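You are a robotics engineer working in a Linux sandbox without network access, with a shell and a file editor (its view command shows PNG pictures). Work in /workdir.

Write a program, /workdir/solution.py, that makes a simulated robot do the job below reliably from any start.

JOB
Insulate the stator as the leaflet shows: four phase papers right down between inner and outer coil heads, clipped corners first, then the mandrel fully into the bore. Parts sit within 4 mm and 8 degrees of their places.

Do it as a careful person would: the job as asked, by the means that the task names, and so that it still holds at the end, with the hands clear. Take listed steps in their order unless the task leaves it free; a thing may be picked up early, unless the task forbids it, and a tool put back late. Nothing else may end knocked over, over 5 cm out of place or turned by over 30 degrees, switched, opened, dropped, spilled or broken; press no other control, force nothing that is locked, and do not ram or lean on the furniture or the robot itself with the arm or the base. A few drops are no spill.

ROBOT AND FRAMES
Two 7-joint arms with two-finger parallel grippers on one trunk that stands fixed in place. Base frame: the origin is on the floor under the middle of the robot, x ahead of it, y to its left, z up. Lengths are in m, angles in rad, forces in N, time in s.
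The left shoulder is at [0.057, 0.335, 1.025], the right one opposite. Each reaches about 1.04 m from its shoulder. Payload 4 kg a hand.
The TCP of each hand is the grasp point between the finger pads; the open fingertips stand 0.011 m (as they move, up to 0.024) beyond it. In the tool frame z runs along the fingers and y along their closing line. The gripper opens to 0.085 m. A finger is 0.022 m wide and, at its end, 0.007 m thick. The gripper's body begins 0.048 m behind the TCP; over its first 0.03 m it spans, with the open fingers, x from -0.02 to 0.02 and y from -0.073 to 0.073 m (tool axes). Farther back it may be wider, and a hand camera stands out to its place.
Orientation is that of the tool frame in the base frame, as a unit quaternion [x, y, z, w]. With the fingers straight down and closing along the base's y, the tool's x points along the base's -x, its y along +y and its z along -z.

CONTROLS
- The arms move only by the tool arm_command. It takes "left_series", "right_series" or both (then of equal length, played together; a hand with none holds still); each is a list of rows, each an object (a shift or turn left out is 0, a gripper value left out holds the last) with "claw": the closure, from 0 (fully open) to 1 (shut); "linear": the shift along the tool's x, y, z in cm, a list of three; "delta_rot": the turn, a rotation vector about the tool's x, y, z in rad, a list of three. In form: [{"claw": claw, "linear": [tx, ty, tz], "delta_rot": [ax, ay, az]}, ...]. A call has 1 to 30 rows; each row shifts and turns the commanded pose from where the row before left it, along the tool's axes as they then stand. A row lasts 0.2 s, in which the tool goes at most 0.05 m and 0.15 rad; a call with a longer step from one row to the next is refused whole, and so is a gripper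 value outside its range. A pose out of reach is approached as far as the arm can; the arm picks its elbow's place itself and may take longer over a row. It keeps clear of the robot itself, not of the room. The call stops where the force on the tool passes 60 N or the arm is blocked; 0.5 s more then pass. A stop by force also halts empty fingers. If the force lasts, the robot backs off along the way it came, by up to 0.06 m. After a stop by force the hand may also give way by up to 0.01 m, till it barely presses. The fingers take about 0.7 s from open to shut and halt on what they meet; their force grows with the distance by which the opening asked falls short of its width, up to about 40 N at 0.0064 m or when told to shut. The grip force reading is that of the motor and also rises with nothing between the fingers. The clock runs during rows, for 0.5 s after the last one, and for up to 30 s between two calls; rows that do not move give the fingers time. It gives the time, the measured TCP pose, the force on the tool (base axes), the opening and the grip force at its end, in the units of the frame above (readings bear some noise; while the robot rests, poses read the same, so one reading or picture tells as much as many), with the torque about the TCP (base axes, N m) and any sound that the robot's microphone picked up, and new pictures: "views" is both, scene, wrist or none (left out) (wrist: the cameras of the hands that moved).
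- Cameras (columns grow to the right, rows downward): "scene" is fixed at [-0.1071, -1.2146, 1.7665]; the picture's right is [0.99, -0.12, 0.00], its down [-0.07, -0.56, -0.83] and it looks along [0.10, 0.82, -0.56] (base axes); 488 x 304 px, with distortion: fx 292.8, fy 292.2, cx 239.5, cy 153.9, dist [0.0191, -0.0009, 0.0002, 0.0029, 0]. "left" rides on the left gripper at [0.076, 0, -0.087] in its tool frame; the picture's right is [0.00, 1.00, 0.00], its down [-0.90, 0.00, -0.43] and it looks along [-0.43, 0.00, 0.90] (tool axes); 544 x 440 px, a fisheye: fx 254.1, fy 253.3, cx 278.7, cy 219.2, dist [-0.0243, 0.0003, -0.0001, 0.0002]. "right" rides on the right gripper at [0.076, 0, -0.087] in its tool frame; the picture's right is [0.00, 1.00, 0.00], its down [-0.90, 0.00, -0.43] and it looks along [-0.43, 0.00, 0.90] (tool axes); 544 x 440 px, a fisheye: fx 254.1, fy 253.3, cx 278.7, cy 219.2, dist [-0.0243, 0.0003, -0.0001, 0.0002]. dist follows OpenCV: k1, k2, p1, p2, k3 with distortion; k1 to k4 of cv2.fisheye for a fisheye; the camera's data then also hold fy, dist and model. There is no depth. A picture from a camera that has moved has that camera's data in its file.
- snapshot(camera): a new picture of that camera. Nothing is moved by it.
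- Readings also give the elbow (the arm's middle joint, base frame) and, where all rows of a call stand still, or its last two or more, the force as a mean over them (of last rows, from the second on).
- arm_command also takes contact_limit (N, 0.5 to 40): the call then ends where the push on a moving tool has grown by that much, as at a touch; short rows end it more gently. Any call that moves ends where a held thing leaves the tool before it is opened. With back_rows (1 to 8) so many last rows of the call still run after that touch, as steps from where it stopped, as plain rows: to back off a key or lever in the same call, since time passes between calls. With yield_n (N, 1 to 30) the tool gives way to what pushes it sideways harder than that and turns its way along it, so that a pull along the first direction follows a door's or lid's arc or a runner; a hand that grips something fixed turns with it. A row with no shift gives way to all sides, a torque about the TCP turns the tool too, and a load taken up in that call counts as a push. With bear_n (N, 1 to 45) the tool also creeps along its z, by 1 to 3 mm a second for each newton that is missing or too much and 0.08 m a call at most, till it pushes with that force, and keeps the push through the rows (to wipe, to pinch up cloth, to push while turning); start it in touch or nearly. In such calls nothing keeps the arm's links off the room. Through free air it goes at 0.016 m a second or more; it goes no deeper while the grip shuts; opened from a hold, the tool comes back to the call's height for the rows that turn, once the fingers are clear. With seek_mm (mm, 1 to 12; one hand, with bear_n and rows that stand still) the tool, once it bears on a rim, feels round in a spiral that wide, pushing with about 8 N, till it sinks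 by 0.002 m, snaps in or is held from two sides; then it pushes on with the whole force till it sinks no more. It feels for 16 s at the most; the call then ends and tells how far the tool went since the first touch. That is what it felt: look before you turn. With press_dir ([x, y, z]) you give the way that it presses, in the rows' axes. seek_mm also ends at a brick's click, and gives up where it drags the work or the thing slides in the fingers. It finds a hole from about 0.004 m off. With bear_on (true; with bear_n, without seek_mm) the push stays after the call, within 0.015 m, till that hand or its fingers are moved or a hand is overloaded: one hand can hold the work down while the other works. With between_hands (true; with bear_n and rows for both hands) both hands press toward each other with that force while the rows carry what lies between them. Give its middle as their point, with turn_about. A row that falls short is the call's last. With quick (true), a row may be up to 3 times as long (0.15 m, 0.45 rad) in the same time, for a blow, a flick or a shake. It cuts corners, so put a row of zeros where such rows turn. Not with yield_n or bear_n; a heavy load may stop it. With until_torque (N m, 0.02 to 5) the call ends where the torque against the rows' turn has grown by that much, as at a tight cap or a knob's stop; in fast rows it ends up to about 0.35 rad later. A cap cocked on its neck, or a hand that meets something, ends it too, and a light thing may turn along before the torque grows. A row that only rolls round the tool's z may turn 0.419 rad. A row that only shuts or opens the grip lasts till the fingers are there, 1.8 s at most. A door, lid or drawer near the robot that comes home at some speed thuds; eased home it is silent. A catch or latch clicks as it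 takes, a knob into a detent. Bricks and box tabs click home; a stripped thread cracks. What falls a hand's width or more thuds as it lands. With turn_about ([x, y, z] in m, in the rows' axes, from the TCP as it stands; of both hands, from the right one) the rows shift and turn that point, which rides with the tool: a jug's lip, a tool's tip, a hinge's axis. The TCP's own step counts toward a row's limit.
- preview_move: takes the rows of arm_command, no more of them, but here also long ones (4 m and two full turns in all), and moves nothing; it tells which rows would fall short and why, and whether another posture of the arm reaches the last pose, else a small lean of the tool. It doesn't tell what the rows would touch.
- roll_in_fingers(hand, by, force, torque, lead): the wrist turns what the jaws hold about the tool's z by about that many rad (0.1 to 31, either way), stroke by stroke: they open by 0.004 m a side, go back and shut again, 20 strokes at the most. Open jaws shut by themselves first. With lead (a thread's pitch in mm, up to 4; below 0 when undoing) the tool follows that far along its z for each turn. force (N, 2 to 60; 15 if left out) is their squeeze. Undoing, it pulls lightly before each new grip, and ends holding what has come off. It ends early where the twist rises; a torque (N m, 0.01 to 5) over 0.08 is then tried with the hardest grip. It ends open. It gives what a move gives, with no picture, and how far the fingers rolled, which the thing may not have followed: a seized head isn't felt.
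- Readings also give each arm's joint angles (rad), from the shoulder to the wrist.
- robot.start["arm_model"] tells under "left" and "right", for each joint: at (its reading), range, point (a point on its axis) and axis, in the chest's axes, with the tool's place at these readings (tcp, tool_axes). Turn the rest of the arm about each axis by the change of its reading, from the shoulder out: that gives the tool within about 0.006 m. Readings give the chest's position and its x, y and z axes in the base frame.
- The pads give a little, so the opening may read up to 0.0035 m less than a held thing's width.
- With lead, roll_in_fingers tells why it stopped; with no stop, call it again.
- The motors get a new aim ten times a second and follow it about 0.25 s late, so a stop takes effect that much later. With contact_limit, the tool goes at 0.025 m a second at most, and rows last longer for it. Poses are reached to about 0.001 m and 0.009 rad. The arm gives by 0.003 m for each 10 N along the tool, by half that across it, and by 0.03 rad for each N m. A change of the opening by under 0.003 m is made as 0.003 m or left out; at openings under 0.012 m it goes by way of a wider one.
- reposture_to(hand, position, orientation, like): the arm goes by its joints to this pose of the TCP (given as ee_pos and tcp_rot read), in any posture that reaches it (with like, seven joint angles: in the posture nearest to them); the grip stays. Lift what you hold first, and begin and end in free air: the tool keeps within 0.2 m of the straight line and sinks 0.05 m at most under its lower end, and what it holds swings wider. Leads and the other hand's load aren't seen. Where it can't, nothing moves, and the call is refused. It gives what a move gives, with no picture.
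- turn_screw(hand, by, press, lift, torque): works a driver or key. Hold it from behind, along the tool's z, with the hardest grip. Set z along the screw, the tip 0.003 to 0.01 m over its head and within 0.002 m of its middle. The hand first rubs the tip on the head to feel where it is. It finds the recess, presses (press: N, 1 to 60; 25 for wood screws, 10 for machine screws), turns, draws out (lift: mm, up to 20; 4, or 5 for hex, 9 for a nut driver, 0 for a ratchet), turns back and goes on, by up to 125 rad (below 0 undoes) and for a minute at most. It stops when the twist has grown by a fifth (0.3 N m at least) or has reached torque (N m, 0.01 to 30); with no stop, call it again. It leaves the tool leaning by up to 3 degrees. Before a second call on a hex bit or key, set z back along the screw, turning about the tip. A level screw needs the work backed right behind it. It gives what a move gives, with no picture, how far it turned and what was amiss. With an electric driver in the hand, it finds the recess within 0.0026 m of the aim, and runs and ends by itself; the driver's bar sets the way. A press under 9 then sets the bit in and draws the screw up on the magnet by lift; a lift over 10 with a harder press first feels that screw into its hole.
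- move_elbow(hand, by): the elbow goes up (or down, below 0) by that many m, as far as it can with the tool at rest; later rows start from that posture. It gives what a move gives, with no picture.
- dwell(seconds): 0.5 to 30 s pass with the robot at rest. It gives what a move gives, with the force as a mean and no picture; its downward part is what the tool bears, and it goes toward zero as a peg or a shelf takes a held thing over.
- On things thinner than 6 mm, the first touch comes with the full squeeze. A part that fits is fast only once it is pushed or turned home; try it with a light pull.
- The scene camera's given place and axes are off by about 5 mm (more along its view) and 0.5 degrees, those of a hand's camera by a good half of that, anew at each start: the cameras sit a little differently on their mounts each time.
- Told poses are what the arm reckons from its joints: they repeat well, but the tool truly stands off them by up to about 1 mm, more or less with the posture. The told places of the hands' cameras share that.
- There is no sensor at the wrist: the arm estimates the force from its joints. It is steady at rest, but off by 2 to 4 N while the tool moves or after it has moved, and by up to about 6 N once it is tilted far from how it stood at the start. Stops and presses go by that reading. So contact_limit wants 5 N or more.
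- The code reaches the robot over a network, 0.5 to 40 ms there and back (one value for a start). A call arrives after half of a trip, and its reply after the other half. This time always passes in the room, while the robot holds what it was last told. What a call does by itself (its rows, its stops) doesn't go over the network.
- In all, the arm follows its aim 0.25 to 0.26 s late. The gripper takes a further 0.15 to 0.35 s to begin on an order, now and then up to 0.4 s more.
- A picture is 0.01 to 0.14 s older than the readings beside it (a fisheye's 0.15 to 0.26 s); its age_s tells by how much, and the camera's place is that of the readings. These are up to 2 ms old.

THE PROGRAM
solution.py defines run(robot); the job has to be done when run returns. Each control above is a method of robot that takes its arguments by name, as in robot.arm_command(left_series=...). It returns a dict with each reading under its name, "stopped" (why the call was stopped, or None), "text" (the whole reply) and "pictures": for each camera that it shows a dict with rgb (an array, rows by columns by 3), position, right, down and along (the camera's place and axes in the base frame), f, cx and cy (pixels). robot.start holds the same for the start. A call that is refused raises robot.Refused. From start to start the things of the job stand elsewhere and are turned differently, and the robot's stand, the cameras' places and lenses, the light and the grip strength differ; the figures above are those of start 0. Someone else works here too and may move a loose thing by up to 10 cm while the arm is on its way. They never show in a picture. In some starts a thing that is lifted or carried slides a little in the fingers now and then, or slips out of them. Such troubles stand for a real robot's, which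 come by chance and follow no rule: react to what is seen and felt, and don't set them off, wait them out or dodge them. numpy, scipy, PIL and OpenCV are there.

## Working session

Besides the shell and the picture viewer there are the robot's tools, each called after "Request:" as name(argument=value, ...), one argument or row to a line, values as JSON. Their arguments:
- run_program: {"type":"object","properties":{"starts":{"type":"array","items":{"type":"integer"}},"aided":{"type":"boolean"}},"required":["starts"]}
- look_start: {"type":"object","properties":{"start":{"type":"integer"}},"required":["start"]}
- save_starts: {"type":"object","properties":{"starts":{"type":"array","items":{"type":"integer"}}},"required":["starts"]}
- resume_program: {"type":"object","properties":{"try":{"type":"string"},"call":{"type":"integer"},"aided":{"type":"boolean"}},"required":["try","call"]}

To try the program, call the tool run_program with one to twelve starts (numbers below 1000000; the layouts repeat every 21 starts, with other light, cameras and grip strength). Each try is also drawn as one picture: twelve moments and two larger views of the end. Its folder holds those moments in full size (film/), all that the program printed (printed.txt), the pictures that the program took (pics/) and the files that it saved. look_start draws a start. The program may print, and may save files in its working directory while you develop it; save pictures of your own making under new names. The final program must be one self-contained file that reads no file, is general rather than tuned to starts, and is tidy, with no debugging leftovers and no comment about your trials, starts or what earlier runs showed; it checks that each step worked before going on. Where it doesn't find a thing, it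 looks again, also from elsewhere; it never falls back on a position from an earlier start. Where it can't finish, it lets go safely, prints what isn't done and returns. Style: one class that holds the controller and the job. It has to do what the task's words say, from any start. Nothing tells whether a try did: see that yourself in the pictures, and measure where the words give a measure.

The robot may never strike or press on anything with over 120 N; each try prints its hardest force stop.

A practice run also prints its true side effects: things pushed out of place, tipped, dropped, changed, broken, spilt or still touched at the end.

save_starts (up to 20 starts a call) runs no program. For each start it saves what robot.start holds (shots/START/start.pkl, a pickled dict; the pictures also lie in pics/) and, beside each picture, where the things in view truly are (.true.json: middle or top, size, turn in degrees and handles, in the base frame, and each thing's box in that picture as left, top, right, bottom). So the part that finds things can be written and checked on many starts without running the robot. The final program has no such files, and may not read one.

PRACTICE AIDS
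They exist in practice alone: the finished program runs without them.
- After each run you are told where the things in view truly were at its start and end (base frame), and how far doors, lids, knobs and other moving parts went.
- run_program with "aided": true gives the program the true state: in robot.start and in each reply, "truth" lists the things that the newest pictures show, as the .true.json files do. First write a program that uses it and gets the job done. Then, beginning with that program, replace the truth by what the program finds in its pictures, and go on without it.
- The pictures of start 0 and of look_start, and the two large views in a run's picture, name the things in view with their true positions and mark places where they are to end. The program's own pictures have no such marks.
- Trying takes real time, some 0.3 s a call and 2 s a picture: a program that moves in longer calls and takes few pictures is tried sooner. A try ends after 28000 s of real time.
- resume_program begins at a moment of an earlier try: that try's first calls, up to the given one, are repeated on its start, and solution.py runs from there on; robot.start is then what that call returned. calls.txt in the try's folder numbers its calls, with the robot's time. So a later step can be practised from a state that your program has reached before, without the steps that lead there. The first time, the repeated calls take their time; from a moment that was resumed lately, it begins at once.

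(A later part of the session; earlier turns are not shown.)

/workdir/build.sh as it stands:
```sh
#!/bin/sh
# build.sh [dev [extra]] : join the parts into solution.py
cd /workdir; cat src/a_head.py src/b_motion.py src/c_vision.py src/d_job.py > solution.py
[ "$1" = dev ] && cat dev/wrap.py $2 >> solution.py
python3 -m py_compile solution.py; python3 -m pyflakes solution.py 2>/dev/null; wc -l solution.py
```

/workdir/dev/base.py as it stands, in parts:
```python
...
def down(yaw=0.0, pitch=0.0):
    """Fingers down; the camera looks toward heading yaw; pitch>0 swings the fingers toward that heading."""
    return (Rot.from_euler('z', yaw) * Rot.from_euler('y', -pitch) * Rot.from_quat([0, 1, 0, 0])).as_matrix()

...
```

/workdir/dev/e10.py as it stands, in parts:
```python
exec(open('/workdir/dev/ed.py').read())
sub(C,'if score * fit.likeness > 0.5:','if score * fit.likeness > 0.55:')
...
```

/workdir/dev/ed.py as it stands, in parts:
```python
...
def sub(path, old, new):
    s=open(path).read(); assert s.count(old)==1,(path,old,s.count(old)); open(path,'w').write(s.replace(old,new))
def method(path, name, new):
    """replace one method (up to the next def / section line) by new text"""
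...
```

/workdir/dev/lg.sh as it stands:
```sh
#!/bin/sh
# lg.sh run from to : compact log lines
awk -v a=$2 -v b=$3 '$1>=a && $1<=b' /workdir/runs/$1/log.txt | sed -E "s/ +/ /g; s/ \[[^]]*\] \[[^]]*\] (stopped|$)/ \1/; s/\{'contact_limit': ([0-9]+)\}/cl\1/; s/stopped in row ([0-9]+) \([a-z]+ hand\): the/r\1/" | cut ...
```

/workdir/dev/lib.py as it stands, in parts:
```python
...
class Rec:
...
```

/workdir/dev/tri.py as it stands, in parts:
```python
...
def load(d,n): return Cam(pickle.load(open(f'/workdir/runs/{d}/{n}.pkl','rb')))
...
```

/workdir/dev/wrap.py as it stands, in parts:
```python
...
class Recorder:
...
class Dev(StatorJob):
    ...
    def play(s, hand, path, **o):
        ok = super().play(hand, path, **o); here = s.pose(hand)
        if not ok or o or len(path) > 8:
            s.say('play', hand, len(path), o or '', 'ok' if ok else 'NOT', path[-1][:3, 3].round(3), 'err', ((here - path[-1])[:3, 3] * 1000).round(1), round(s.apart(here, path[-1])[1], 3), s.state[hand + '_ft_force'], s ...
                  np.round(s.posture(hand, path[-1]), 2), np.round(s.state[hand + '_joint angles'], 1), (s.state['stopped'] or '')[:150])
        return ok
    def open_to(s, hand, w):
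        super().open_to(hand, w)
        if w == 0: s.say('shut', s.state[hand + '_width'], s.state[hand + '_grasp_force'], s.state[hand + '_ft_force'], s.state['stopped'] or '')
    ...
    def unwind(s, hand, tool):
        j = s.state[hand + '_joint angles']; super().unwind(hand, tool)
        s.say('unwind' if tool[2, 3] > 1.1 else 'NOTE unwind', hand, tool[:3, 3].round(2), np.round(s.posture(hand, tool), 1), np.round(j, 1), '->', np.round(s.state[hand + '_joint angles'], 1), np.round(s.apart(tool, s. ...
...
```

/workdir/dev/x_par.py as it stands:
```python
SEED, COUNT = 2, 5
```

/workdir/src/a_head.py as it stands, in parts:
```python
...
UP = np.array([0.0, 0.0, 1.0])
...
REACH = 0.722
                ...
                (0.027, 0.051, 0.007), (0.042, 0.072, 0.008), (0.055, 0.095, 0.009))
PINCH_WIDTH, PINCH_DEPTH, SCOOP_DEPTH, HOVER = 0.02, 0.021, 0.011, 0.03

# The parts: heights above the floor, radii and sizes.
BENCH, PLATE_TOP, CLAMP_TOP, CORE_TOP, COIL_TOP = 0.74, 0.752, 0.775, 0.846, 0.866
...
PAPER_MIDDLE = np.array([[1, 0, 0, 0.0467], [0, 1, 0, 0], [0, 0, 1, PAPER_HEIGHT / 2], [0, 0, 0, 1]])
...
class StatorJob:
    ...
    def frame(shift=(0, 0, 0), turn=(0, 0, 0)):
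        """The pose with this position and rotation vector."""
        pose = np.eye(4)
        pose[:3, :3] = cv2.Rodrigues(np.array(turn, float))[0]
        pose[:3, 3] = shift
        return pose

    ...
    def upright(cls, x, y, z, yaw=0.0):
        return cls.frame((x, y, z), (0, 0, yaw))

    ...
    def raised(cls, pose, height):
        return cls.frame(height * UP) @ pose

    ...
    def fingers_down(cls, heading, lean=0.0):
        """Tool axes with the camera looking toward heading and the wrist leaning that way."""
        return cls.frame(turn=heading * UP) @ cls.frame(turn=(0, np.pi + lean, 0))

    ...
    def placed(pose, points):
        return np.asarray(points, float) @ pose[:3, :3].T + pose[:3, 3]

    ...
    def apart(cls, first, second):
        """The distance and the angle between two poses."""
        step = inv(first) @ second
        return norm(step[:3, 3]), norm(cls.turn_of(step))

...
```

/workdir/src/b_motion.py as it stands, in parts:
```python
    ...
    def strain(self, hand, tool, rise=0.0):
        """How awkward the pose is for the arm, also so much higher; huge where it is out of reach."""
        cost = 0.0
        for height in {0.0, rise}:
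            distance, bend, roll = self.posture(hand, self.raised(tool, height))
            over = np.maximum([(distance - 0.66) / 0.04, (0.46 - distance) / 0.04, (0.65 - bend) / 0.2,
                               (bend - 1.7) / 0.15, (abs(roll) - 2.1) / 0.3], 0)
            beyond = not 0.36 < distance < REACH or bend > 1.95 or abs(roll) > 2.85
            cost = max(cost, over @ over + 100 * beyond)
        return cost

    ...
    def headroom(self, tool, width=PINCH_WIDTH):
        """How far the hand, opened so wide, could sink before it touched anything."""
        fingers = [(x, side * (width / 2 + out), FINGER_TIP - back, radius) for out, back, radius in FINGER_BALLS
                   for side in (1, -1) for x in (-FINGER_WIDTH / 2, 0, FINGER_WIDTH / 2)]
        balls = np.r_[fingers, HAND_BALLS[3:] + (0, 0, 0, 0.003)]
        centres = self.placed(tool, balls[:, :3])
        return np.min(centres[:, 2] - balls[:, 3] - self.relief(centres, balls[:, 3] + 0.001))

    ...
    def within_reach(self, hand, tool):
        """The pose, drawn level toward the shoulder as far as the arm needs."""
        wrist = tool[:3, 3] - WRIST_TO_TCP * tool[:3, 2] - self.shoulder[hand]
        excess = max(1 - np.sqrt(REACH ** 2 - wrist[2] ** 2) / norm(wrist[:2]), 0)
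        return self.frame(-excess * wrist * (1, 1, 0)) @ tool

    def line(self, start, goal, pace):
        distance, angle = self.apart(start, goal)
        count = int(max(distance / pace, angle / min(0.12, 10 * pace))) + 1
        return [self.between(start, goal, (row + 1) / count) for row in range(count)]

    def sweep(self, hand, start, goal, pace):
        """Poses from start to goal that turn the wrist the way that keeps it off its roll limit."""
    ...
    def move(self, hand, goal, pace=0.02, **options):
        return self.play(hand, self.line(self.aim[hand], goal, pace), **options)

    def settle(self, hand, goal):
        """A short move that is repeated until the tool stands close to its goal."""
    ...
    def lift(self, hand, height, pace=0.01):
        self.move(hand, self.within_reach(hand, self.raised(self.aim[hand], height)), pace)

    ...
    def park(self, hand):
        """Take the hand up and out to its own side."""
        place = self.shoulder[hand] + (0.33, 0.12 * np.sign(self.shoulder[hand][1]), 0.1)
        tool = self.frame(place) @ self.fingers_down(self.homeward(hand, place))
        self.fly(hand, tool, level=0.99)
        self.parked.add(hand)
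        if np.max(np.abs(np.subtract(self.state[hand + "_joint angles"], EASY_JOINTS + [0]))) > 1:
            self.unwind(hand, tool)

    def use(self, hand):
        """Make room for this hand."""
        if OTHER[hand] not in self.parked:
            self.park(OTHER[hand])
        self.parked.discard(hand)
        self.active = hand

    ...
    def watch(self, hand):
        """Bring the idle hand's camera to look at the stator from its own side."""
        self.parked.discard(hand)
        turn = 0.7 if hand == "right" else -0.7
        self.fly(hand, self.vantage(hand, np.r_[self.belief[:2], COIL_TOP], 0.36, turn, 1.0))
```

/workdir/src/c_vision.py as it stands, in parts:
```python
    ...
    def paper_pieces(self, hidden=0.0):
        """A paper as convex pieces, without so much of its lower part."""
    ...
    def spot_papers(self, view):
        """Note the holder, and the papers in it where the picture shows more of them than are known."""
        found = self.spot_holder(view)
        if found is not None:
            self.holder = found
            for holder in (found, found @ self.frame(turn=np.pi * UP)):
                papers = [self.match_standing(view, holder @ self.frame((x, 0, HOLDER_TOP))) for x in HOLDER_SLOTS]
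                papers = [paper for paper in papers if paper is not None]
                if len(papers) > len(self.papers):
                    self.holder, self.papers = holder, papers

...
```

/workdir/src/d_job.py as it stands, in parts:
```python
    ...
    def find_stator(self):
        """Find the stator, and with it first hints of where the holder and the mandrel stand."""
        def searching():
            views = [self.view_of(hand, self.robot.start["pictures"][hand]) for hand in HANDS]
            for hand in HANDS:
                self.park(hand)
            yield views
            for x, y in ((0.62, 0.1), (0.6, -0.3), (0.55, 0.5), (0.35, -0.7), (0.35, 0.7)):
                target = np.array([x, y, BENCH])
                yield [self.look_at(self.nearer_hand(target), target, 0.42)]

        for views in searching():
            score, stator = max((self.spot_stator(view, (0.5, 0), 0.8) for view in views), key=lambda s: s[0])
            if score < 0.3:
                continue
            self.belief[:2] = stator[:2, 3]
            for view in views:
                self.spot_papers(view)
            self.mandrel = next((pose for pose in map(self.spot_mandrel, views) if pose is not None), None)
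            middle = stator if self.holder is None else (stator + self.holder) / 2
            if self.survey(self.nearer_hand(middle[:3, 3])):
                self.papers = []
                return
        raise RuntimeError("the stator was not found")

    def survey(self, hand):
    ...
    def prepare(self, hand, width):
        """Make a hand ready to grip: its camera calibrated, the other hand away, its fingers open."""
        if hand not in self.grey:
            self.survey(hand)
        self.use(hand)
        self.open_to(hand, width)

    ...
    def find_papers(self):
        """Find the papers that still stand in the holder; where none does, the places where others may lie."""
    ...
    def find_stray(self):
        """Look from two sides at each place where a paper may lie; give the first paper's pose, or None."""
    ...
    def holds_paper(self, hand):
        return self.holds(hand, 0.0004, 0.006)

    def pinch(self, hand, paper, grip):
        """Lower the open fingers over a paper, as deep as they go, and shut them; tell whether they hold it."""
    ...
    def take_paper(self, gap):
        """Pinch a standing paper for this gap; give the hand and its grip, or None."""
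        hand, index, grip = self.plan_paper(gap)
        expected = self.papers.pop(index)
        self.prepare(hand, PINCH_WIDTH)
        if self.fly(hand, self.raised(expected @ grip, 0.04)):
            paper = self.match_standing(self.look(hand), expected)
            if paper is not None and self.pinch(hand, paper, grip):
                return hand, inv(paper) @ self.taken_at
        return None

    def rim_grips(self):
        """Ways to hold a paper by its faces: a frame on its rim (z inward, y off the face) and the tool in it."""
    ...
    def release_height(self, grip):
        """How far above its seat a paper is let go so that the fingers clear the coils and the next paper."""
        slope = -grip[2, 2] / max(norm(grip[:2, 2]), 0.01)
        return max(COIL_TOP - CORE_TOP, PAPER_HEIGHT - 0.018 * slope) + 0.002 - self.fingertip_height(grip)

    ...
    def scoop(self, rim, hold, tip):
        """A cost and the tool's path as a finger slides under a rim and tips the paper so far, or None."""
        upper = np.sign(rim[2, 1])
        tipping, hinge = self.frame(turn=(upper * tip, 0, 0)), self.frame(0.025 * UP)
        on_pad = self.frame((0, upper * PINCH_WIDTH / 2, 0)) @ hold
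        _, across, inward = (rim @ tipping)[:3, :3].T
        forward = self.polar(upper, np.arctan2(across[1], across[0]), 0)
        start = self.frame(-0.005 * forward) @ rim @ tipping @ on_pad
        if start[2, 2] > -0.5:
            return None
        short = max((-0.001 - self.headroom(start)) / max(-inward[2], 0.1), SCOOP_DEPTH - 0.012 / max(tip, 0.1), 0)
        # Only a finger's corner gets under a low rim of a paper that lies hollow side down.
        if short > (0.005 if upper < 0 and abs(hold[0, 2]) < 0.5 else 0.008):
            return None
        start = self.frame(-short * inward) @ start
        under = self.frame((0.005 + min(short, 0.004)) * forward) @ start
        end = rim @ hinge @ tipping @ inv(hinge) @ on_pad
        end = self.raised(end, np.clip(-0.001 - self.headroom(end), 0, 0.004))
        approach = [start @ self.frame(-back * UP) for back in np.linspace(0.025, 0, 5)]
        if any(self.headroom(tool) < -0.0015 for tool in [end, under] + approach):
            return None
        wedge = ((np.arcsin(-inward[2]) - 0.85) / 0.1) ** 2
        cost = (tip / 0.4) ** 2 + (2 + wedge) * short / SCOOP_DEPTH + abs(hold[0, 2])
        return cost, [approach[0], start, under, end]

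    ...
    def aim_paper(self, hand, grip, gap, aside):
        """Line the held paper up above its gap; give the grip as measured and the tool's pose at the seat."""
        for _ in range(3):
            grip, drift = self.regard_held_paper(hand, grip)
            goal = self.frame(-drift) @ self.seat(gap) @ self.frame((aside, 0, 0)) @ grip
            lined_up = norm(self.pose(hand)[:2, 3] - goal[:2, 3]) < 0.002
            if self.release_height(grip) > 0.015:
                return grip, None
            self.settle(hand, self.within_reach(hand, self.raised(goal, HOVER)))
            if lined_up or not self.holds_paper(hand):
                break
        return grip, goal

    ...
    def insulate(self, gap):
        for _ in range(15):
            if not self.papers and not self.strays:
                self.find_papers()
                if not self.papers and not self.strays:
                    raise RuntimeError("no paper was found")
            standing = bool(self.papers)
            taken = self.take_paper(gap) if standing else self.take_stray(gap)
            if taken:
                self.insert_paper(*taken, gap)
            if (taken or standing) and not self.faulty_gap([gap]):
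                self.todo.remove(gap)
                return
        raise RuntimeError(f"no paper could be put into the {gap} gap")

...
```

```bash
cd /workdir; cat dev/x_arch.py; dev/lg.sh 032_start7 230 245 150;  dev/lg.sh 032_start7 301 313 150 | grep -v spot; dev/lg.sh 032_start7 406 416 150 | grep -v spot
```

```text
def run(robot):
    rec = Recorder(robot); job = s = Dev(rec); job.fits = []; out = {}
    try:
        s.find_stator(); s.find_papers(); taken = None
        while not taken:
            if not s.papers: s.find_papers()
            taken = s.take_paper('left')
        hand, grip = taken; s.lift(hand, 0.04)
        place = s.placed(s.stator, (-0.16, -0.0, BENCH)); plans = []
        T = np.radians(np.arange(0, 360, 20))
        for heading, roll in itertools.product(T, T):
            tool = s.fingers_down(heading, 0.8) @ s.frame(turn=roll * UP); paper = tool @ inv(grip)
            if paper[2, 0] > 0.6:
                low = s.placed(paper, s.paper_pieces())[..., 2].min()
                tool = s.upright(*(place - (paper @ PAPER_MIDDLE)[:3, 3])[:2], BENCH + 0.002 - low) @ tool
                plans.append((s.strain(hand, tool, 0.1) - 5 * paper[2, 0] + 5 * abs(paper[0, 2]), s.raised(tool, max(0.002 - s.headroom(tool), 0))))
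        s.fly(hand, min(plans, key=lambda p: p[0])[1]); s.open_to(hand, 0.02); s.move(hand, s.aim[hand] @ s.frame(-0.03 * UP), 0.005)
        combos = list(itertools.product(ANG, SLANT, SLIDE)); np.random.default_rng(int(s.state['time_s'] * 100)).shuffle(combos)
        for tip, slant, slide in combos:
            s.strays = [place]; paper = s.find_stray()
            if paper is None: out['lost'] = 1; break
            place = (paper @ PAPER_MIDDLE)[:3, 3]
            if paper[2, 0] < 0.9: out['boat'] = 1; break
            opts = []
            for rim, hold in s.rim_grips():
                if abs(rim[1, 3]) < 0.001 and abs(abs(hold[0, 2]) - np.sin(slant)) < 0.01:
                    sc = s.scoop(paper @ rim, hold, tip)
                    if sc: opts += [(s.strain(h, sc[1], 0.1) + 150 * (sc[2] - sc[1])[:2, 3] @ (place - s.placed(s.stator, (-0.16, 0, 0)))[:2] / 0.01, h, sc) for h in s.grey]
            if not opts: out[tip, slant, slide] = 'n/a'; continue
            _, hand, (_, start, end) = min(opts, key=lambda o: o[0]); s.prepare(hand, PINCH_WIDTH)
            before = start @ s.frame(-0.025 * UP); s.fly(hand, before); s.settle(hand, before)
            s.move(hand, start, 0.003, contact_limit=8)
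            way = (paper @ PAPER_MIDDLE)[:3, 3] - s.placed(start, FINGER_TIP * UP); way = paper[:3, 2] * np.sign(way @ paper[:3, 2])
            if slide: s.move(hand, s.frame(slide * way) @ start, 0.002, contact_limit=12)
            s.move(hand, end, 0.002, contact_limit=12); s.open_to(hand, 0); s.lift(hand, 0.005)
            ok = s.holds_paper(hand); out[tip, slant, slide] = s.state[hand + '_width'] if ok else 0
            s.lift(hand, -0.005); s.open_to(hand, PINCH_WIDTH); s.move(hand, before, 0.004)
    except Exception:
        print(traceback.format_exc()[-400:])
    print(' '.join('%s:%s' % (str(k).replace(' ', ''), v) for k, v in sorted(out.items(), key=str)))
    pickle.dump(dict(log=rec.log, fits=job.fits, belief=job.belief, cases=getattr(job, 'cases', [])), open('record.pkl', 'wb'))
230 368.7 spot patch [(1.0, [0.688, 0.057])]
230 368.7 spot patch [(1.0, [0.688, 0.057])]
230 368.7 spot board [(0.79, [0.554, 0.04]), (0.35, [0.63, 0.068])]
230 368.7 match holder [0.5513 0.0412 0.752 ] yaw 18.5 tilt 0.0 c 40 l 0.94 moved [-2. 1.7 0. ] [0. 0. 0.1] TRUE-est [-0.3 -0.2 0. ] 18.0 0
230 368.7 stray fit [0.6877 0.0571 0.748 ] [0.86 0.8 0.92 0.96]
230 368.7 TRUE-est [ 0.2 -0.3 -0.8] 90
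230 368.7 NOTE stray [0.6958 0.0543 0.7448] up [ 1. -0.01 0.01] yaw -147
230 368.7 NOTE scoop 18.5 left tip [50. -8. 4.] dir [-0. -0.6 0.8] serve 100 z [-0.1 -0.8 -0.5] push [-13. -9. 14.]
231 376.1 play right 16 ok [ 0.386 -0.454 1.125] err [ 0.4 -0.4 0.5] 0.004 [0.4, -0.9, 1.3] 0.0199 
233 381.2 play left 19 ok [ 0.661 -0.033 0.963] err [ 1.5 0.6 -1.2] 0.007 [2.0, 1.3, 0.6] 0.0851 
236 382.9 spot ring [(0.74, [0.67, -0.114])]
237 385.4 play left 10 ok [ 0.6 -0.068 0.963] err [-0.7 0.2 -0.2] 0.008 [2.6, 1.1, 0.4] 0.0851 
240 387.2 spot ring [(0.79, [0.666, -0.118])]
241 389.9 play left 10 ok [ 0.584 -0.136 0.963] err [ 0.2 -0.7 0.1] 0.001 [0.9, 0.6, -1.0] 0.0851 
244 391.6 spot ring [(0.8, [0.666, -0.12])]
244 391.6 stator ok [ 0.6697 -0.1199] 0.08 cam [-1.3 -1.4 -3.6 -1.6 6.3 3.1] drift [-0.3 -0.3 -0.1]
244 391.6 stator ok [ 0.6697 -0.1198] 0.1 cam [-1.3 -1.4 -3.6 -1.8 6.4 3.6] drift [-0.5 0. -0.1]
244 391.6 stator ok [ 0.6698 -0.1197] 0.12 cam [-1.6 -1.2 -3.5 -1.9 6.6 3.8] drift [-1.2 -0.1 -0.2]
301 518.0 match holder [0.551 0.0422 0.752 ] yaw 18.6 tilt 0.0 c 37 l 0.92 moved [-3.4 -1.1 0. ] [0. 0. 0.] TRUE-est [ 0. -1.2 0. ] 18.0 0
301 518.0 stray fit [0.6643 0.0881 0.748 ] [0.8 0.62 0.65 0.92]
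301 518.0 TRUE-est [-0.1 -0.9 -0.5] 90
301 518.0 NOTE stray [0.6731 0.0839 0.7445] up [ 1. -0.01 0.01] yaw -136
301 518.0 NOTE scoop 17.8 left tip [50. -8. 4.] dir [-0. -0.6 0.8] serve 100 z [ 0.1 -0.9 -0.5] push [-12. -11. 14.]
303 529.3 play left 27 ok [0.689 0.131 0.96 ] err [ 0.1 0.4 -0.1] 0.007 [2.4, 2.4, -0.3] 0.0199 
306 534.2 play left 9 cl8 ok [0.69 0.11 0.769] err [-0. -0.5 0.3] 0.007 [1.7, 4.0, 1.9] 0.0196 
307 535.7 play left 5 cl12 ok [0.684 0.104 0.769] err [ 0.4 -0.1 0.2] 0.006 [3.6, 4.2, 2.9] 0.0199 
308 537.8 play left 8 cl12 ok [0.678 0.099 0.782] err [ 0.1 -0.2 -0.3] 0.005 [3.0, 1.0, 0.8] 0.0199 
309 539.3 shut 0.0 36.1 [3.1, 1.5, 0.0] 
406 767.9 match holder [0.5508 0.0428 0.752 ] yaw 18.8 tilt 0.0 c 35 l 0.90 moved [-3.4 -0.4 0. ] [0. 0. 0.] TRUE-est [ 0.2 -1.8 0. ] 18.0 0
406 767.9 stray fit [0.6459 0.106 0.748 ] [0.77 0.67 0.67 0.88]
406 767.9 TRUE-est [-0.4 -0.2 -0.4] 90
406 767.9 NOTE stray [0.6544 0.1052 0.7444] up [ 1. -0.02 -0. ] yaw -114
406 767.9 NOTE scoop 25.7 left tip [50. -8. 4.] dir [-0. -0.6 0.8] serve 100 z [ 0.4 -0.8 -0.5] push [ -7. -15. 14.]
408 779.8 play left 30 ok [0.651 0.155 0.96 ] err [ 0.5 -0.3 1. ] 0.006 [1.5, 1.1, 0.4] 0.0199 
413 785.9 play left 9 cl8 ok [0.66 0.136 0.769] err [-0.9 1.4 0.4] 0.007 [-0.5, 3.6, 3.2] 0.0199 
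414 787.5 play left 5 cl12 ok [0.656 0.127 0.769] err [0.5 1. 0.5] 0.006 [1.7, 4.2, 3.6] 0.0199 
415 789.6 play left 8 cl12 ok [0.653 0.121 0.782] err [-0.8 -1. 0.2] 0.005 [1.7, 1.0, -0.8] 0.0199 
416 790.9 shut 0.0011 37.0 [2.8, 2.0, 2.6] 
```

```bash
cd /workdir; for d in runs/0[12]*; do [ -f $d/log.txt ] && awk -v d=$d '/PLAN mandrel/{m=1} m && /held thing left/{print d, $0}' $d/log.txt | sed -E 's/ +/ /g' | cut -c1-140; done; python3 - <<'E'
import glob,re
n=0;m=0
for d in sorted(glob.glob('/workdir/runs/0[12]*')):
    try: L=open(d+'/log.txt').read()
    except OSError: continue
    if 'PLAN mandrel' in L: n+=1
print(n,'tries reached the mandrel')
E
```

```text
runs/015_start6 118 194.6 play right 17 NOT [0.67 0.03 0.983] err [ -12.9 -181.9 -27.8] 0.348 [0.8, 0.0, -0.2] 0.0133 [ 0.65 1.06 -0.02] [-0
runs/015_start9 111 186.8 play right 19 NOT [ 0.67 -0.12 0.983] err [ 60. -145.4 12.3] 0.229 [-0.8, 1.0, 0.0] 0.016 [0.65 1.25 0.01] [ 0. 0.
runs/016_start18 111 196.2 play left 18 NOT [ 0.719 -0.02 0.983] err [-105.4 -188.4 -47.2] 0.171 [1.2, -0.2, 0.0] 0.0048 [ 0.66 0.99 -0.04] 
runs/020_start40 108 191.1 play left 19 NOT [0.67 0.03 0.983] err [-32.3 -95.3 11.9] 0.077 [0.6, 0.0, 0.8] 0.0212 [ 0.63 0.99 -0.09] [ 0.4 0
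runs/021_start44 126 216.9 play right 17 NOT [ 0.62 -0.069 0.983] err [ 52.2 -87.3 12. ] 0.194 [0.6, 0.4, 1.1] 0.0158 [0.65 1.34 0.08] [ 0.1
runs/021_start48 173 281.4 play right 18 NOT [0.67 0.029 0.983] err [ -12. -181.8 -40.3] 0.872 [0.1, -1.4, 0.6] 0.0216 [ 0.65 1.05 -0.02] [ 
runs/028_start100 136 243.8 play right 19 NOT [ 0.72 -0.12 0.983] err [ -3.3 -240.4 -39.9] 0.355 [0.5, -0.6, -1.8] 0.0224 [0.67 1.2 0.04] [-
39 tries reached the mandrel
```

```bash
cd /workdir; cat dev/t15.py; cat dev/lib.py; cat dev/ed.py
```

```text
exec(open('/workdir/dev/lib.py').read())
from multiprocessing import Pool
R=Rec('026_start0'); s=R.job; s.state=R.log[0][2]
cases=[c for c in pickle.load(open('/workdir/dev/cases.pkl','rb')) if c[0] is not None]
for d in sorted(glob.glob('/workdir/runs/029_*')+glob.glob('/workdir/runs/030_start[45]')+sum((glob.glob(f'/workdir/runs/{a}*') for a in sys.argv[1:]),[])):
    last=None
    for c in pickle.load(open(d+'/record.pkl','rb'))['cases']:
        p=(c[0]@PAPER_MIDDLE)[:3,3]
        if (last is None or norm(p-last)>0.04) and (p[2]>0.7465 or c[0][2,0]>0): cases.append(c)
        last=p
def one(k):
    paper,s.holder,s.mandrel,b=cases[k][:4]; s.belief[:len(b)]=b; t=time.time()
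    c,h,g,path=s.plan_scoop(paper,s.scoop_grips('left'),np.linspace(0,1,10)); p=(paper@PAPER_MIDDLE)[:3,3]
    o='%d r%.3f z%.3f up%s: %.0f %s'%(k,norm(p[:2]-s.belief[:2]),p[2],paper[2,:3].round(1),c,h)
    if p[2]>0.7465 or h is None:
        try: h,a,b=s.plan_nudge(paper); o+=' | nudge %s tipz %.3f lean %.0f out %.1f'%(h,s.fingertip_height(a),np.degrees(np.arccos(-a[2,2])),(b-a)[:2,3]@(p[:2]-s.belief[:2])/0.048/norm(p[:2]-s.belief[:2]))
        except RuntimeError as e: o+=' | no nudge'
    return o+' %.0fs'%(time.time()-t)
with Pool(2) as P: print('\n'.join(o for o in P.map(one,range(len(cases))) if '|' in o or 'up[1' in o))
import sys,pickle,time,types,glob,re
exec(''.join(open(f'/workdir/src/{n}.py').read() for n in ('a_head','b_motion','c_vision','d_job')))
np.set_printoptions(suppress=True,linewidth=200,precision=4,legacy='1.25')
def unpack(r):
    r=dict(r); r['pictures']={k:dict(p,rgb=cv2.imdecode(np.frombuffer(p['rgb'],np.uint8),1)) for k,p in r['pictures'].items()}; return r
class Rec:
    def __init__(s,name):
        s.dir=glob.glob(f'/workdir/runs/{name}')[0] if not name.startswith('/') else name
        d=pickle.load(open(s.dir+'/record.pkl','rb')); s.log=d['log']; s.fits=d['fits']
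        s.job=StatorJob(types.SimpleNamespace(start=unpack(s.log[0][2]))); s.job.belief=d['belief']
        s.shots=[i for i,l in enumerate(s.log) if l[0]=='snapshot']
    def view(s,call,hand=None):
        r=unpack(s.log[call][2]); hand=hand or s.log[call][1]['camera']; s.job.state=s.log[max(call-1,0)][2]
        v=s.job.view_of(hand,r['pictures'][hand]); v.truth=r.get('truth',[]); v.raw=r['pictures'][hand]['rgb']; v.call=call; return v
    def shown(s,call,sc=1,crop=None,fits=True):
        v=s.view(call); return outline(v,[q for (c,h),q in s.fits if c==call and fits],sc,crop,'%s:%d'%(s.dir.split('/')[-1],call))
def outline(v,polys,sc=1,crop=None,text=''):
    im=cv2.resize(v.raw[...,::-1],None,fx=sc,fy=sc,interpolation=cv2.INTER_CUBIC)
    for P in polys:
        m=np.zeros(im.shape[:2],np.uint8)
        for q in P: cv2.fillConvexPoly(m,cv2.convexHull(np.round(((q+.5)*sc-.5)*16).astype(np.int32)),255,8,4)
        cv2.drawContours(im,cv2.findContours(m,cv2.RETR_LIST,cv2.CHAIN_APPROX_NONE)[0],-1,(0,255,0),1)
    if crop: im=im[int(crop[1]*sc):int(crop[3]*sc),int(crop[0]*sc):int(crop[2]*sc)].copy()
    cv2.putText(im,text,(4,14),0,0.45,(0,255,255),1); return im
def sheet(ims,cols,out='/workdir/pics/a.png'):
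    H=max(i.shape[0] for i in ims);W=max(i.shape[1] for i in ims)
    ims=[np.pad(i,((0,H-i.shape[0]),(0,W-i.shape[1]),(0,0))) for i in ims]
    while len(ims)%cols: ims.append(np.zeros_like(ims[0]))
    cv2.imwrite(out,np.vstack([np.hstack(ims[i:i+cols]) for i in range(0,len(ims),cols)]))
A,B,C,D=('/workdir/src/%s.py'%n for n in ('a_head','b_motion','c_vision','d_job')); W='/workdir/dev/wrap.py'
def sub(path, old, new):
    s=open(path).read(); assert s.count(old)==1,(path,old,s.count(old)); open(path,'w').write(s.replace(old,new))
def method(path, name, new):
    """replace one method (up to the next def / section line) by new text"""
    import re
    s=open(path).read(); i=s.index('    def %s('%name)
    m=re.search(r'\n(    def |    @|    # -----|\n\ndef )',s[i:]); k=i+m.start()+1 if m else len(s)
    if m and m.group(1).startswith('\n'): new=new.rstrip('\n')+'\n'
    elif new: new=new.rstrip('\n')+'\n\n'
    open(path,'w').write(s[:i]+new+s[k:])
```

```bash
cd /workdir; python3 - <<'E'
import pickle,numpy as np
for d,c in (('015_start6',118),('015_start9',111),('016_start18',111),('020_start40',108),('021_start44',126),('021_start48',173),('028_start100',136)):
    r=pickle.load(open(f'runs/{d}/record.pkl','rb')); out=[]
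    for j in range(c-3,len(r['log'])):
        for x in r['log'][j][2].get('truth') or []:
            if 'mandrel' in x['name']:
                o=(np.round(x['centre'],3).tolist(),x.get('tilt'))
                if not out or out[-1][1:]!=o: out.append((j,*o))
    print(d,r['belief'][:2].round(3),out[:3],open(f'runs/{d}/printed.txt').read()[-75:].strip())
E
```

```text
015_start6 [0.67 0.03] [(115, [0.657, -0.152, 0.793], 0), (116, [0.657, -0.152, 0.794], 0), (117, [0.657, -0.153, 0.814], 0)] END stator [ 0.6704  0.0299 -0.0006] todo ['mandrel'] time 198.3 calls 120
015_start9 [ 0.67 -0.12] [(108, [0.762, -0.345, 0.793], 0), (109, [0.762, -0.345, 0.794], 0), (110, [0.761, -0.346, 0.813], 0)] END stator [ 0.6705 -0.1203  0.0004] todo ['mandrel'] time 190.4 calls 113
016_start18 [ 0.719 -0.02 ] [(108, [0.615, -0.208, 0.793], 0), (109, [0.615, -0.208, 0.794], 0), (110, [0.614, -0.209, 0.813], 0)] END stator [ 0.7194 -0.0199 -0.0005] todo ['mandrel'] time 201.4 calls 113
020_start40 [0.67 0.03] [(105, [0.598, -0.183, 0.793], 0), (106, [0.598, -0.183, 0.794], 0), (107, [0.599, -0.182, 0.814], 0)] andrel.
ERR [1.4, 0.7, 2.4, 0.5] 0.6 todo ['mandrel'] time 263.5 calls 158
021_start44 [ 0.62  -0.069] [(123, [0.712, -0.226, 0.793], 0), (124, [0.713, -0.226, 0.794], 0), (125, [0.713, -0.225, 0.813], 0)] ERR [2.0, 1.3, 0.9, 2.3] 2.4 todo [] time 269.0 calls 161
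021_start48 [0.67  0.029] [(170, [0.657, -0.152, 0.793], 0), (171, [0.657, -0.152, 0.794], 0), (172, [0.657, -0.152, 0.813], 0)] ERR [2.4, 2.0, 3.2, 0.6] 1.4 todo [] time 335.6 calls 207
028_start100 [ 0.72 -0.12] [(133, [0.717, -0.361, 0.793], 0), (134, [0.717, -0.36, 0.794], 0), (135, [0.717, -0.36, 0.813], 0)] ERR [1.6, 0.3, 1.1, 1.1] 1.1 todo [] time 296.6 calls 169
```

```bash
cd /workdir; python3 - <<'E'
import pickle,numpy as np
for d,c in (('020_start40',108),('021_start44',126),('021_start48',173),('028_start100',136)):
    r=pickle.load(open(f'runs/{d}/record.pkl','rb')); out=[]
    for j in range(c,len(r['log'])):
        for x in r['log'][j][2].get('truth') or []:
            if 'mandrel' in x['name']:
                o=(np.round(x['centre'],3).tolist(),x.get('tilt'))
                if not out or out[-1][1:]!=o: out.append((j,*o))
    print(d,r['belief'][:2].round(3),out[:3], r['log'][c][2]['text'][-330:].replace('\n',' ')[:0], r['log'][c-1][2]['left_ft_force'],r['log'][c-1][2]['right_ft_force'])
E
dev/lg.sh 020_start40 108 158 150 | grep -v -E "spot|stator ok" | head -30
```

```text
020_start40 [0.67 0.03] [(108, [0.65, -0.131, 0.794], 0), (128, [0.651, -0.13, 0.814], 0), (129, [0.67, 0.031, 0.946], 0)]  [1.0, -0.7, -4.9] [-1.1, -2.0, 0.1]
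021_start44 [ 0.62  -0.069] [(126, [0.705, -0.196, 0.794], 0), (146, [0.705, -0.197, 0.794], 0), (147, [0.705, -0.196, 0.813], 0)]  [1.0, -0.1, 0.6] [0.7, 0.7, -3.1]
021_start48 [0.67  0.029] [(173, [0.658, -0.151, 0.794], 0), (194, [0.658, -0.152, 0.813], 0), (195, [0.67, 0.029, 0.946], 0)]  [-0.2, 0.0, 1.0] [-0.4, 1.0, -3.6]
028_start100 [ 0.72 -0.12] [(136, [0.72, -0.361, 0.794], 0), (157, [0.72, -0.361, 0.813], 0), (158, [0.719, -0.12, 0.946], 0)]  [-0.5, 0.4, -0.8] [-0.6, 0.1, -7.0]
108 191.1 play left 19 NOT [0.67 0.03 0.983] err [-32.3 -95.3 11.9] 0.077 [0.6, 0.0, 0.8] 0.0212 r13 held thing left the tool; the commanded pose is n
109 194.1 play left 12 ok [0.576 0.017 0.955] err [-0.1 0.1 -0.2] 0.005 [1.1, -1.7, -0.9] 0.0 
111 195.1 match mandrel [0.6706 0.0264 0.8777] yaw 0.0 tilt 0.0 c 7 l 0.31 moved [ 0.5 -3.4 8.2] [0. 0. 0.] TRUE-est [ -20.6 -157.4 -83.7] -152.0 0
112 199.0 play left 16 ok [0.624 0.113 0.955] err [ 0.5 -0.2 0.5] 0.001 [-0.2, -1.8, -0.1] 0.0 
114 200.0 match mandrel [0.6714 0.0302 0.8799] yaw 0.0 tilt 0.0 c 5 l 0.22 moved [ 1.2 0.4 10.4] [0. 0. 0.] TRUE-est [ -21.4 -161.2 -85.9] -152.0 0
115 202.8 play left 10 ok [0.585 0.072 0.955] err [0.2 0.2 0.3] 0.006 [0.6, -1.0, 0.0] 0.0 
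117 203.8 match mandrel [0.6711 0.0294 0.8793] yaw 0.0 tilt 0.0 c 4 l 0.20 moved [ 1. -0.4 9.8] [0. 0. 0.] TRUE-est [ -21.1 -160.4 -85.3] -152.0 0
117 203.8 NOTE inspect failed bore
118 206.6 play left 9 ok [ 0.516 -0.104 0.954] err [-0.4 -0.8 -1.1] 0.003 [-1.2, -1.7, 0.1] 0.0 
120 207.6 match mandrel [ 0.6487 -0.1306 0.7935] yaw 0.0 tilt 0.0 c 47 l 0.82 moved [2.5 1.6 0. ] [0. 0. 0.] TRUE-est [ 1.3 -0.4 0.5] -152.0 0
120 207.6 PLAN mandrel left lean 20
122 212.4 play left 10 ok [ 0.649 -0.131 0.886] err [0.4 1. 0.1] 0.003 [-0.9, -0.6, 0.0] 0.0852 
124 213.5 match mandrel [ 0.6499 -0.1317 0.7935] yaw 0.0 tilt 0.0 c 44 l 0.83 moved [ 1.2 -1.1 0. ] [0. 0. 0.] TRUE-est [0.1 0.7 0.5] -152.0 0
126 217.0 play left 8 cl10 ok [ 0.65 -0.132 0.831] err [0.1 0.4 0. ] 0.005 [-1.6, 0.1, 1.0] 0.0852 
127 219.2 shut 0.042 23.5 [-3.3, -3.1, 0.5] 
129 224.1 play left 16 ok [0.67 0.03 0.983] err [-1. 0. -0.2] 0.005 [-0.5, -1.4, -1.5] 0.042 
131 225.1 match mandrel [0.6701 0.0298 0.9418] yaw -0.0 tilt 1.4 c 33 l 0.87 moved [-1.2 -0.8 3. ] [-0. 1.2 0. ] TRUE-est [-1.1 0.2 3.2] -142.0 0
133 230.5 play left 20 cl14 ok [0.67 0.029 0.904] err [ 0.1 -0.3 2.8] 0.008 [1.0, -1.8, -0.2] 0.042 
136 236.3 play left 11 ok [0.576 0.017 0.955] err [ 0. -0.4 0.2] 0.007 [-0.4, -0.6, -0.1] 0.0604 
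138 237.3 match mandrel [0.6719 0.03 0.8619] yaw 0.0 tilt 0.0 c 41 l 0.82 moved [ 1.8 0.2 -7.6] [0. 0. 0.] TRUE-est [-1.9 0. 7.1] -142.0 0
139 241.2 play left 16 ok [0.624 0.113 0.955] err [-0.1 0.5 -0.1] 0.003 [-0.9, -0.8, -0.3] 0.0604 
141 242.2 match mandrel [0.671 0.0291 0.8635] yaw 0.0 tilt 0.0 c 40 l 0.76 moved [ 0.9 -0.7 -6. ] [0. 0. 0.] TRUE-est [-1. 0.9 5.5] -142.0 0
142 244.9 play left 10 ok [0.585 0.072 0.955] err [-0.3 0.3 0.4] 0.004 [0.1, -0.9, 0.4] 0.0604 
144 245.9 match mandrel [0.6712 0.0291 0.8631] yaw 0.0 tilt 0.0 c 41 l 0.79 moved [ 1. -0.7 -6.4] [0. 0. 0.] TRUE-est [-1.2 0.9 5.9] -142.0 0
144 245.9 NOTE inspect failed bore
147 249.3 match mandrel [0.6874 0.0869 0.7935] yaw 0.0 tilt 0.0 c 14 l 0.37 moved [-9.8 18.2 0. ] [0. 0. 0.] TRUE-est [-17.4 -56.9 75.5] -142.0 0
147 249.3 match mandrel [0.9709 0.1037 0.7935] yaw 0.0 tilt 0.0 c 10 l 0.37 moved [ 9.7 -16.1 0. ] [0. 0. 0.] TRUE-est [-300.9 -73.7 75.5] -142.0 0
150 252.2 match mandrel [0.7959 0.147 0.7935] yaw 0.0 tilt 0.0 c 9 l 0.25 moved [ -0.3 -11.8 0. ] [0. 0. 0.] TRUE-est [-125.9 -117. 75.5] -142.0 0
150 252.2 match mandrel [0.7239 0.0561 0.7935] yaw 0.0 tilt 0.0 c 7 l 0.28 moved [ -3.3 -15.6 0. ] [0. 0. 0.] TRUE-est [-53.9 -26.1 75.5] -142.0 0
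151 255.2 play left 11 ok [0.407 0.161 0.97 ] err [-0.2 -0.5 -0.1] 0.004 [1.3, -1.6, -1.5] 0.0604 
```

```bash
cd /workdir; cp -r src dev/src_v4; cat > dev/e11.py <<'E'
exec(open('/workdir/dev/ed.py').read())
method(B,'fly','''    def twisted(self, hand):
        """Whether the elbow has swung far aside or the wrist has folded over."""
        joints = self.state[hand + "_joint angles"]
        return abs(joints[2]) > 1.45 or joints[5] < 0

    def cruise(self, hand, goal, level, pace):
        """Go up to the level and across at or above it; tell whether the tool is then over the goal."""
        start = self.aim[hand]
        up, over = (self.within_reach(hand, self.raised(tool, max(level - tool[2, 3], 0))) for tool in (start, goal))
        arrived = self.play(hand, self.line(start, up, pace) + [up] + self.sweep(hand, up, over, pace))
        if self.state["stopped"]:
            return False
        if not arrived or self.twisted(hand):
            self.lift(hand, 0.05, 0.02)
            self.unwind(hand, self.raised(over, 0.05))
        distance, angle = self.apart(self.aim[hand], over)
        return distance < 0.07 and angle < 0.3

    def fly(self, hand, goal, level=0.96, pace=0.04):
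        """Go over everything on the bench and down to the goal, if need be by way of the parking place."""
        above = self.cruise(hand, goal, level, pace)
        if not self.state["stopped"] and (not above or self.twisted(hand)):
            self.park(hand)
            above = self.cruise(hand, goal, level, pace)
        self.parked.discard(hand)
        return above and self.move(hand, goal, 0.03)
''')
sub(B,'''        self.fly(hand, tool, level=0.99)
''','''        self.cruise(hand, tool, 0.99, 0.04)
''')
sub(B,'''        self.parked.discard(hand)
        turn = 0.7''','''        turn = 0.7''')
sub(B,'''        self.parked.discard(hand)
        self.active = hand''','''        self.active = hand''')
sub(B,'not 0.36 < distance < REACH or bend > 1.95 or','not 0.36 < distance < REACH or not 0.2 < bend < 1.95 or')
sub(D,'''            if self.release_height(grip) > 0.015:
                return grip, None
            self.settle(hand, self.within_reach(hand, self.raised(goal, HOVER)))
            if lined_up or not self.holds_paper(hand):
                break
''','''            hover = self.within_reach(hand, self.raised(goal, HOVER))
            if self.release_height(grip) > 0.015 or not self.settle(hand, hover):
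                return grip, None
            if lined_up:
                break
''')
sub(A,'''        self.papers = []
        self.strays = []
        self.misses = []
''','''        # Standing papers' poses, the places where one was seen but none stood, and those where one may lie.
        self.papers = []
        self.mistaken = []
        self.strays = []
        # The places and directions from which the fingers came at a fallen paper in vain.
        self.misses = []
''')
sub(C,'''                papers = [paper for paper in papers if paper is not None]
''','''                papers = [paper for paper in papers if paper is not None
                          and all(self.apart(paper @ PAPER_MIDDLE, other)[0] > 0.01 for other in self.mistaken)]
''')
sub(D,'''            if paper is not None and self.pinch(hand, paper, grip):
''','''            if paper is None:
                self.mistaken.append(expected @ PAPER_MIDDLE)
            elif self.pinch(hand, paper, grip):
''')
sub(D,'for _ in range(15):','for _ in range(24):')
E
python3 dev/e11.py && cat > dev/t19.py <<'E'
exec(open('/workdir/dev/lib.py').read())
R=Rec('032_start7'); s=R.job; s.state=R.log[0][2]
paper=s.upright(0.5,-0.12,0.7444,0.3)@s.frame(turn=(0,-np.pi/2,0))@inv(PAPER_MIDDLE); print(paper[2,:3])
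for rim,hold in s.rim_grips():
    if abs(rim[2,2])>0.9 and rim[2,3]<0.01 and hold[1,1]>0 and hold[0,2]>0:
        o=[]
        for tip in np.linspace(0,1,10):
            R_=paper@rim; upper=np.sign(R_[2,1]); tipping=s.frame(turn=(upper*tip,0,0)); on=s.frame((0,upper*PINCH_WIDTH/2,0))@hold
            inward=(R_@tipping)[:3,2]; st=R_@tipping@on
            if st[2,2]<=-0.5: o.append((round(tip,2),round(1000*(-0.001-s.headroom(st))/max(-inward[2],0.1),1)))
        print(rim[:3,3].round(3),round(hold[0,2],2),o)
E
python3 dev/t19.py
```

```text
[1. 0. 0.]
[ 0.048 -0.015  0.   ] 0.34 [(0.78, 207.6), (0.89, 174.3), (1.0, 148.8)]
[ 0.048 -0.015  0.   ] 0.64 []
[0.05 0.   0.  ] 0.34 [(0.67, 221.8), (0.78, 180.4), (0.89, 149.7), (1.0, 126.2)]
[0.05 0.   0.  ] 0.64 [(0.78, 197.0), (0.89, 166.3), (1.0, 142.8)]
[0.048 0.015 0.   ] 0.34 [(0.56, 282.7), (0.67, 222.8), (0.78, 180.4), (0.89, 148.6), (1.0, 124.9)]
[0.048 0.015 0.   ] 0.64 [(0.44, 361.7), (0.56, 277.9), (0.67, 222.3), (0.78, 182.8), (0.89, 153.5), (1.0, 130.9)]
```

```bash
cd /workdir; sed -i 's/s.upright(0.5,-0.12,0.7444,0.3)/s.upright(0.2,-0.52,0.7444,0.3)/' dev/t19.py; python3 dev/t19.py
```

```text
[1. 0. 0.]
[ 0.048 -0.015  0.   ] 0.34 [(0.78, 8.5), (0.89, 8.0), (1.0, 7.5)]
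[ 0.048 -0.015  0.   ] 0.64 []
[0.05 0.   0.  ] 0.34 [(0.67, 5.8), (0.78, 5.7), (0.89, 5.5), (1.0, 5.2)]
[0.05 0.   0.  ] 0.64 [(0.78, 5.7), (0.89, 5.5), (1.0, 5.2)]
[0.048 0.015 0.   ] 0.34 [(0.56, 14.0), (0.67, 11.7), (0.78, 10.0), (0.89, 8.7), (1.0, 7.5)]
[0.048 0.015 0.   ] 0.64 [(0.44, 16.0), (0.56, 9.4), (0.67, 8.9), (0.78, 8.5), (0.89, 8.0), (1.0, 7.5)]
```

```bash
cd /workdir; cat > dev/e12.py <<'E'
exec(open('/workdir/dev/ed.py').read())
sub(A,'''PINCH_WIDTH, PINCH_DEPTH, SCOOP_DEPTH, HOVER = 0.02, 0.021, 0.011, 0.03
''','''PINCH_WIDTH, PINCH_DEPTH, HOVER = 0.02, 0.021, 0.03
SCOOP_DEPTH, SCOOP_PRESS = 0.011, 0.002
''')
sub(D,'''        short = max((-0.001 - self.headroom(start)) / max(-inward[2], 0.1), SCOOP_DEPTH - 0.012 / max(tip, 0.1), 0)
        # Only a finger's corner gets under a low rim of a paper that lies hollow side down.
        if short > (0.005 if upper < 0 and abs(hold[0, 2]) < 0.5 else 0.008):
''','''        lack = -SCOOP_PRESS - self.headroom(start)
        short = max(lack / max(-inward[2], 0.1), SCOOP_DEPTH - 0.012 / max(tip, 0.1), 0)
        # Only a finger's corner gets under a low rim of a paper that lies hollow side down.
        if short > (0.007 if upper > 0 else 0.0055 if abs(hold[0, 2]) > 0.5 else 0.0035):
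''')
sub(D,'''self.headroom(tool) < -0.0015 for tool in [end, under]''','''self.headroom(tool) < -SCOOP_PRESS - 0.0005 for tool in [end, under]''')
E
python3 dev/e12.py; cat > dev/x_arch.py <<'E'

def run(robot):
    rec = Recorder(robot); job = s = Dev(rec); job.fits = []; out = {}
    try:
        s.find_stator(); s.find_papers(); taken = None
        while not taken:
            if not s.papers: s.find_papers()
            taken = s.take_paper('left')
        hand, grip = taken; s.lift(hand, 0.04)
        place = s.placed(s.stator, (-0.16, -0.0, BENCH)); plans = []
        T = np.radians(np.arange(0, 360, 20))
        for heading, roll in itertools.product(T, T):
            tool = s.fingers_down(heading, 0.8) @ s.frame(turn=roll * UP); paper = tool @ inv(grip)
            if paper[2, 0] > 0.6:
                low = s.placed(paper, s.paper_pieces())[..., 2].min()
                tool = s.upright(*(place - (paper @ PAPER_MIDDLE)[:3, 3])[:2], BENCH + 0.002 - low) @ tool
                plans.append((s.strain(hand, tool, 0.1) - 5 * paper[2, 0] + 5 * abs(paper[0, 2]), s.raised(tool, max(0.002 - s.headroom(tool), 0))))
        s.fly(hand, min(plans, key=lambda p: p[0])[1]); s.open_to(hand, 0.02); s.move(hand, s.aim[hand] @ s.frame(-0.03 * UP), 0.005)
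        combos = list(itertools.product(ANG, PRESS, SLIDE)) * 2; np.random.default_rng(int(s.state['time_s'] * 100)).shuffle(combos)
        for tip, press, slide in combos:
            s.strays = [place]; paper = s.find_stray(); key = (tip, press, slide)
            if paper is None: out['lost'] = 1; break
            place = (paper @ PAPER_MIDDLE)[:3, 3]
            if paper[2, 0] < 0.9: out['boat'] = 1; break
            opts = []
            for rim, hold in s.rim_grips():
                if abs(rim[1, 3]) < 0.001 and abs(hold[0, 2]) > 0.5:
                    sc = s.scoop(paper @ rim, hold, tip)
                    if sc: sc = sc[1]; opts += [(s.strain(h, sc[1], 0.1) + 150 * (sc[2] - sc[1])[:2, 3] @ (place - s.placed(s.stator, (-0.16, 0, 0)))[:2] / 0.01, h, sc) for h in s.grey]
            if not opts: out.setdefault(key, []).append('n/a'); continue
            _, hand, (before, start, under, end) = min(opts, key=lambda o: o[0]); s.prepare(hand, PINCH_WIDTH)
            start, under = (s.raised(t, SCOOP_PRESS - press / 1000) for t in (start, under))
            way = (under - start)[:3, 3]; way /= norm(way); under, end = (s.frame(slide / 1000 * way) @ t for t in (under, end))
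            s.fly(hand, before); s.settle(hand, before)
            s.move(hand, start, 0.003, contact_limit=8)
            for t in (under, end): s.move(hand, t, 0.002, contact_limit=12)
            s.open_to(hand, 0); s.lift(hand, 0.005)
            ok = s.holds_paper(hand); out.setdefault(key, []).append(int(ok))
            s.lift(hand, -0.005); s.open_to(hand, PINCH_WIDTH); s.move(hand, before, 0.004)
    except Exception:
        print(traceback.format_exc()[-400:])
    print(' '.join('%s:%s' % (str(k).replace(' ', ''), str(v).replace(' ', '')) for k, v in sorted(out.items(), key=str)))
    pickle.dump(dict(log=rec.log, fits=job.fits, belief=job.belief, cases=getattr(job, 'cases', [])), open('record.pkl', 'wb'))
E
echo 'ANG, PRESS, SLIDE = (0.78, 0.92), (1, 2, 3), (0, 4)' > dev/x_par.py; ./build.sh dev "dev/x_par.py dev/x_arch.py"
```

```text
1487 solution.py
```

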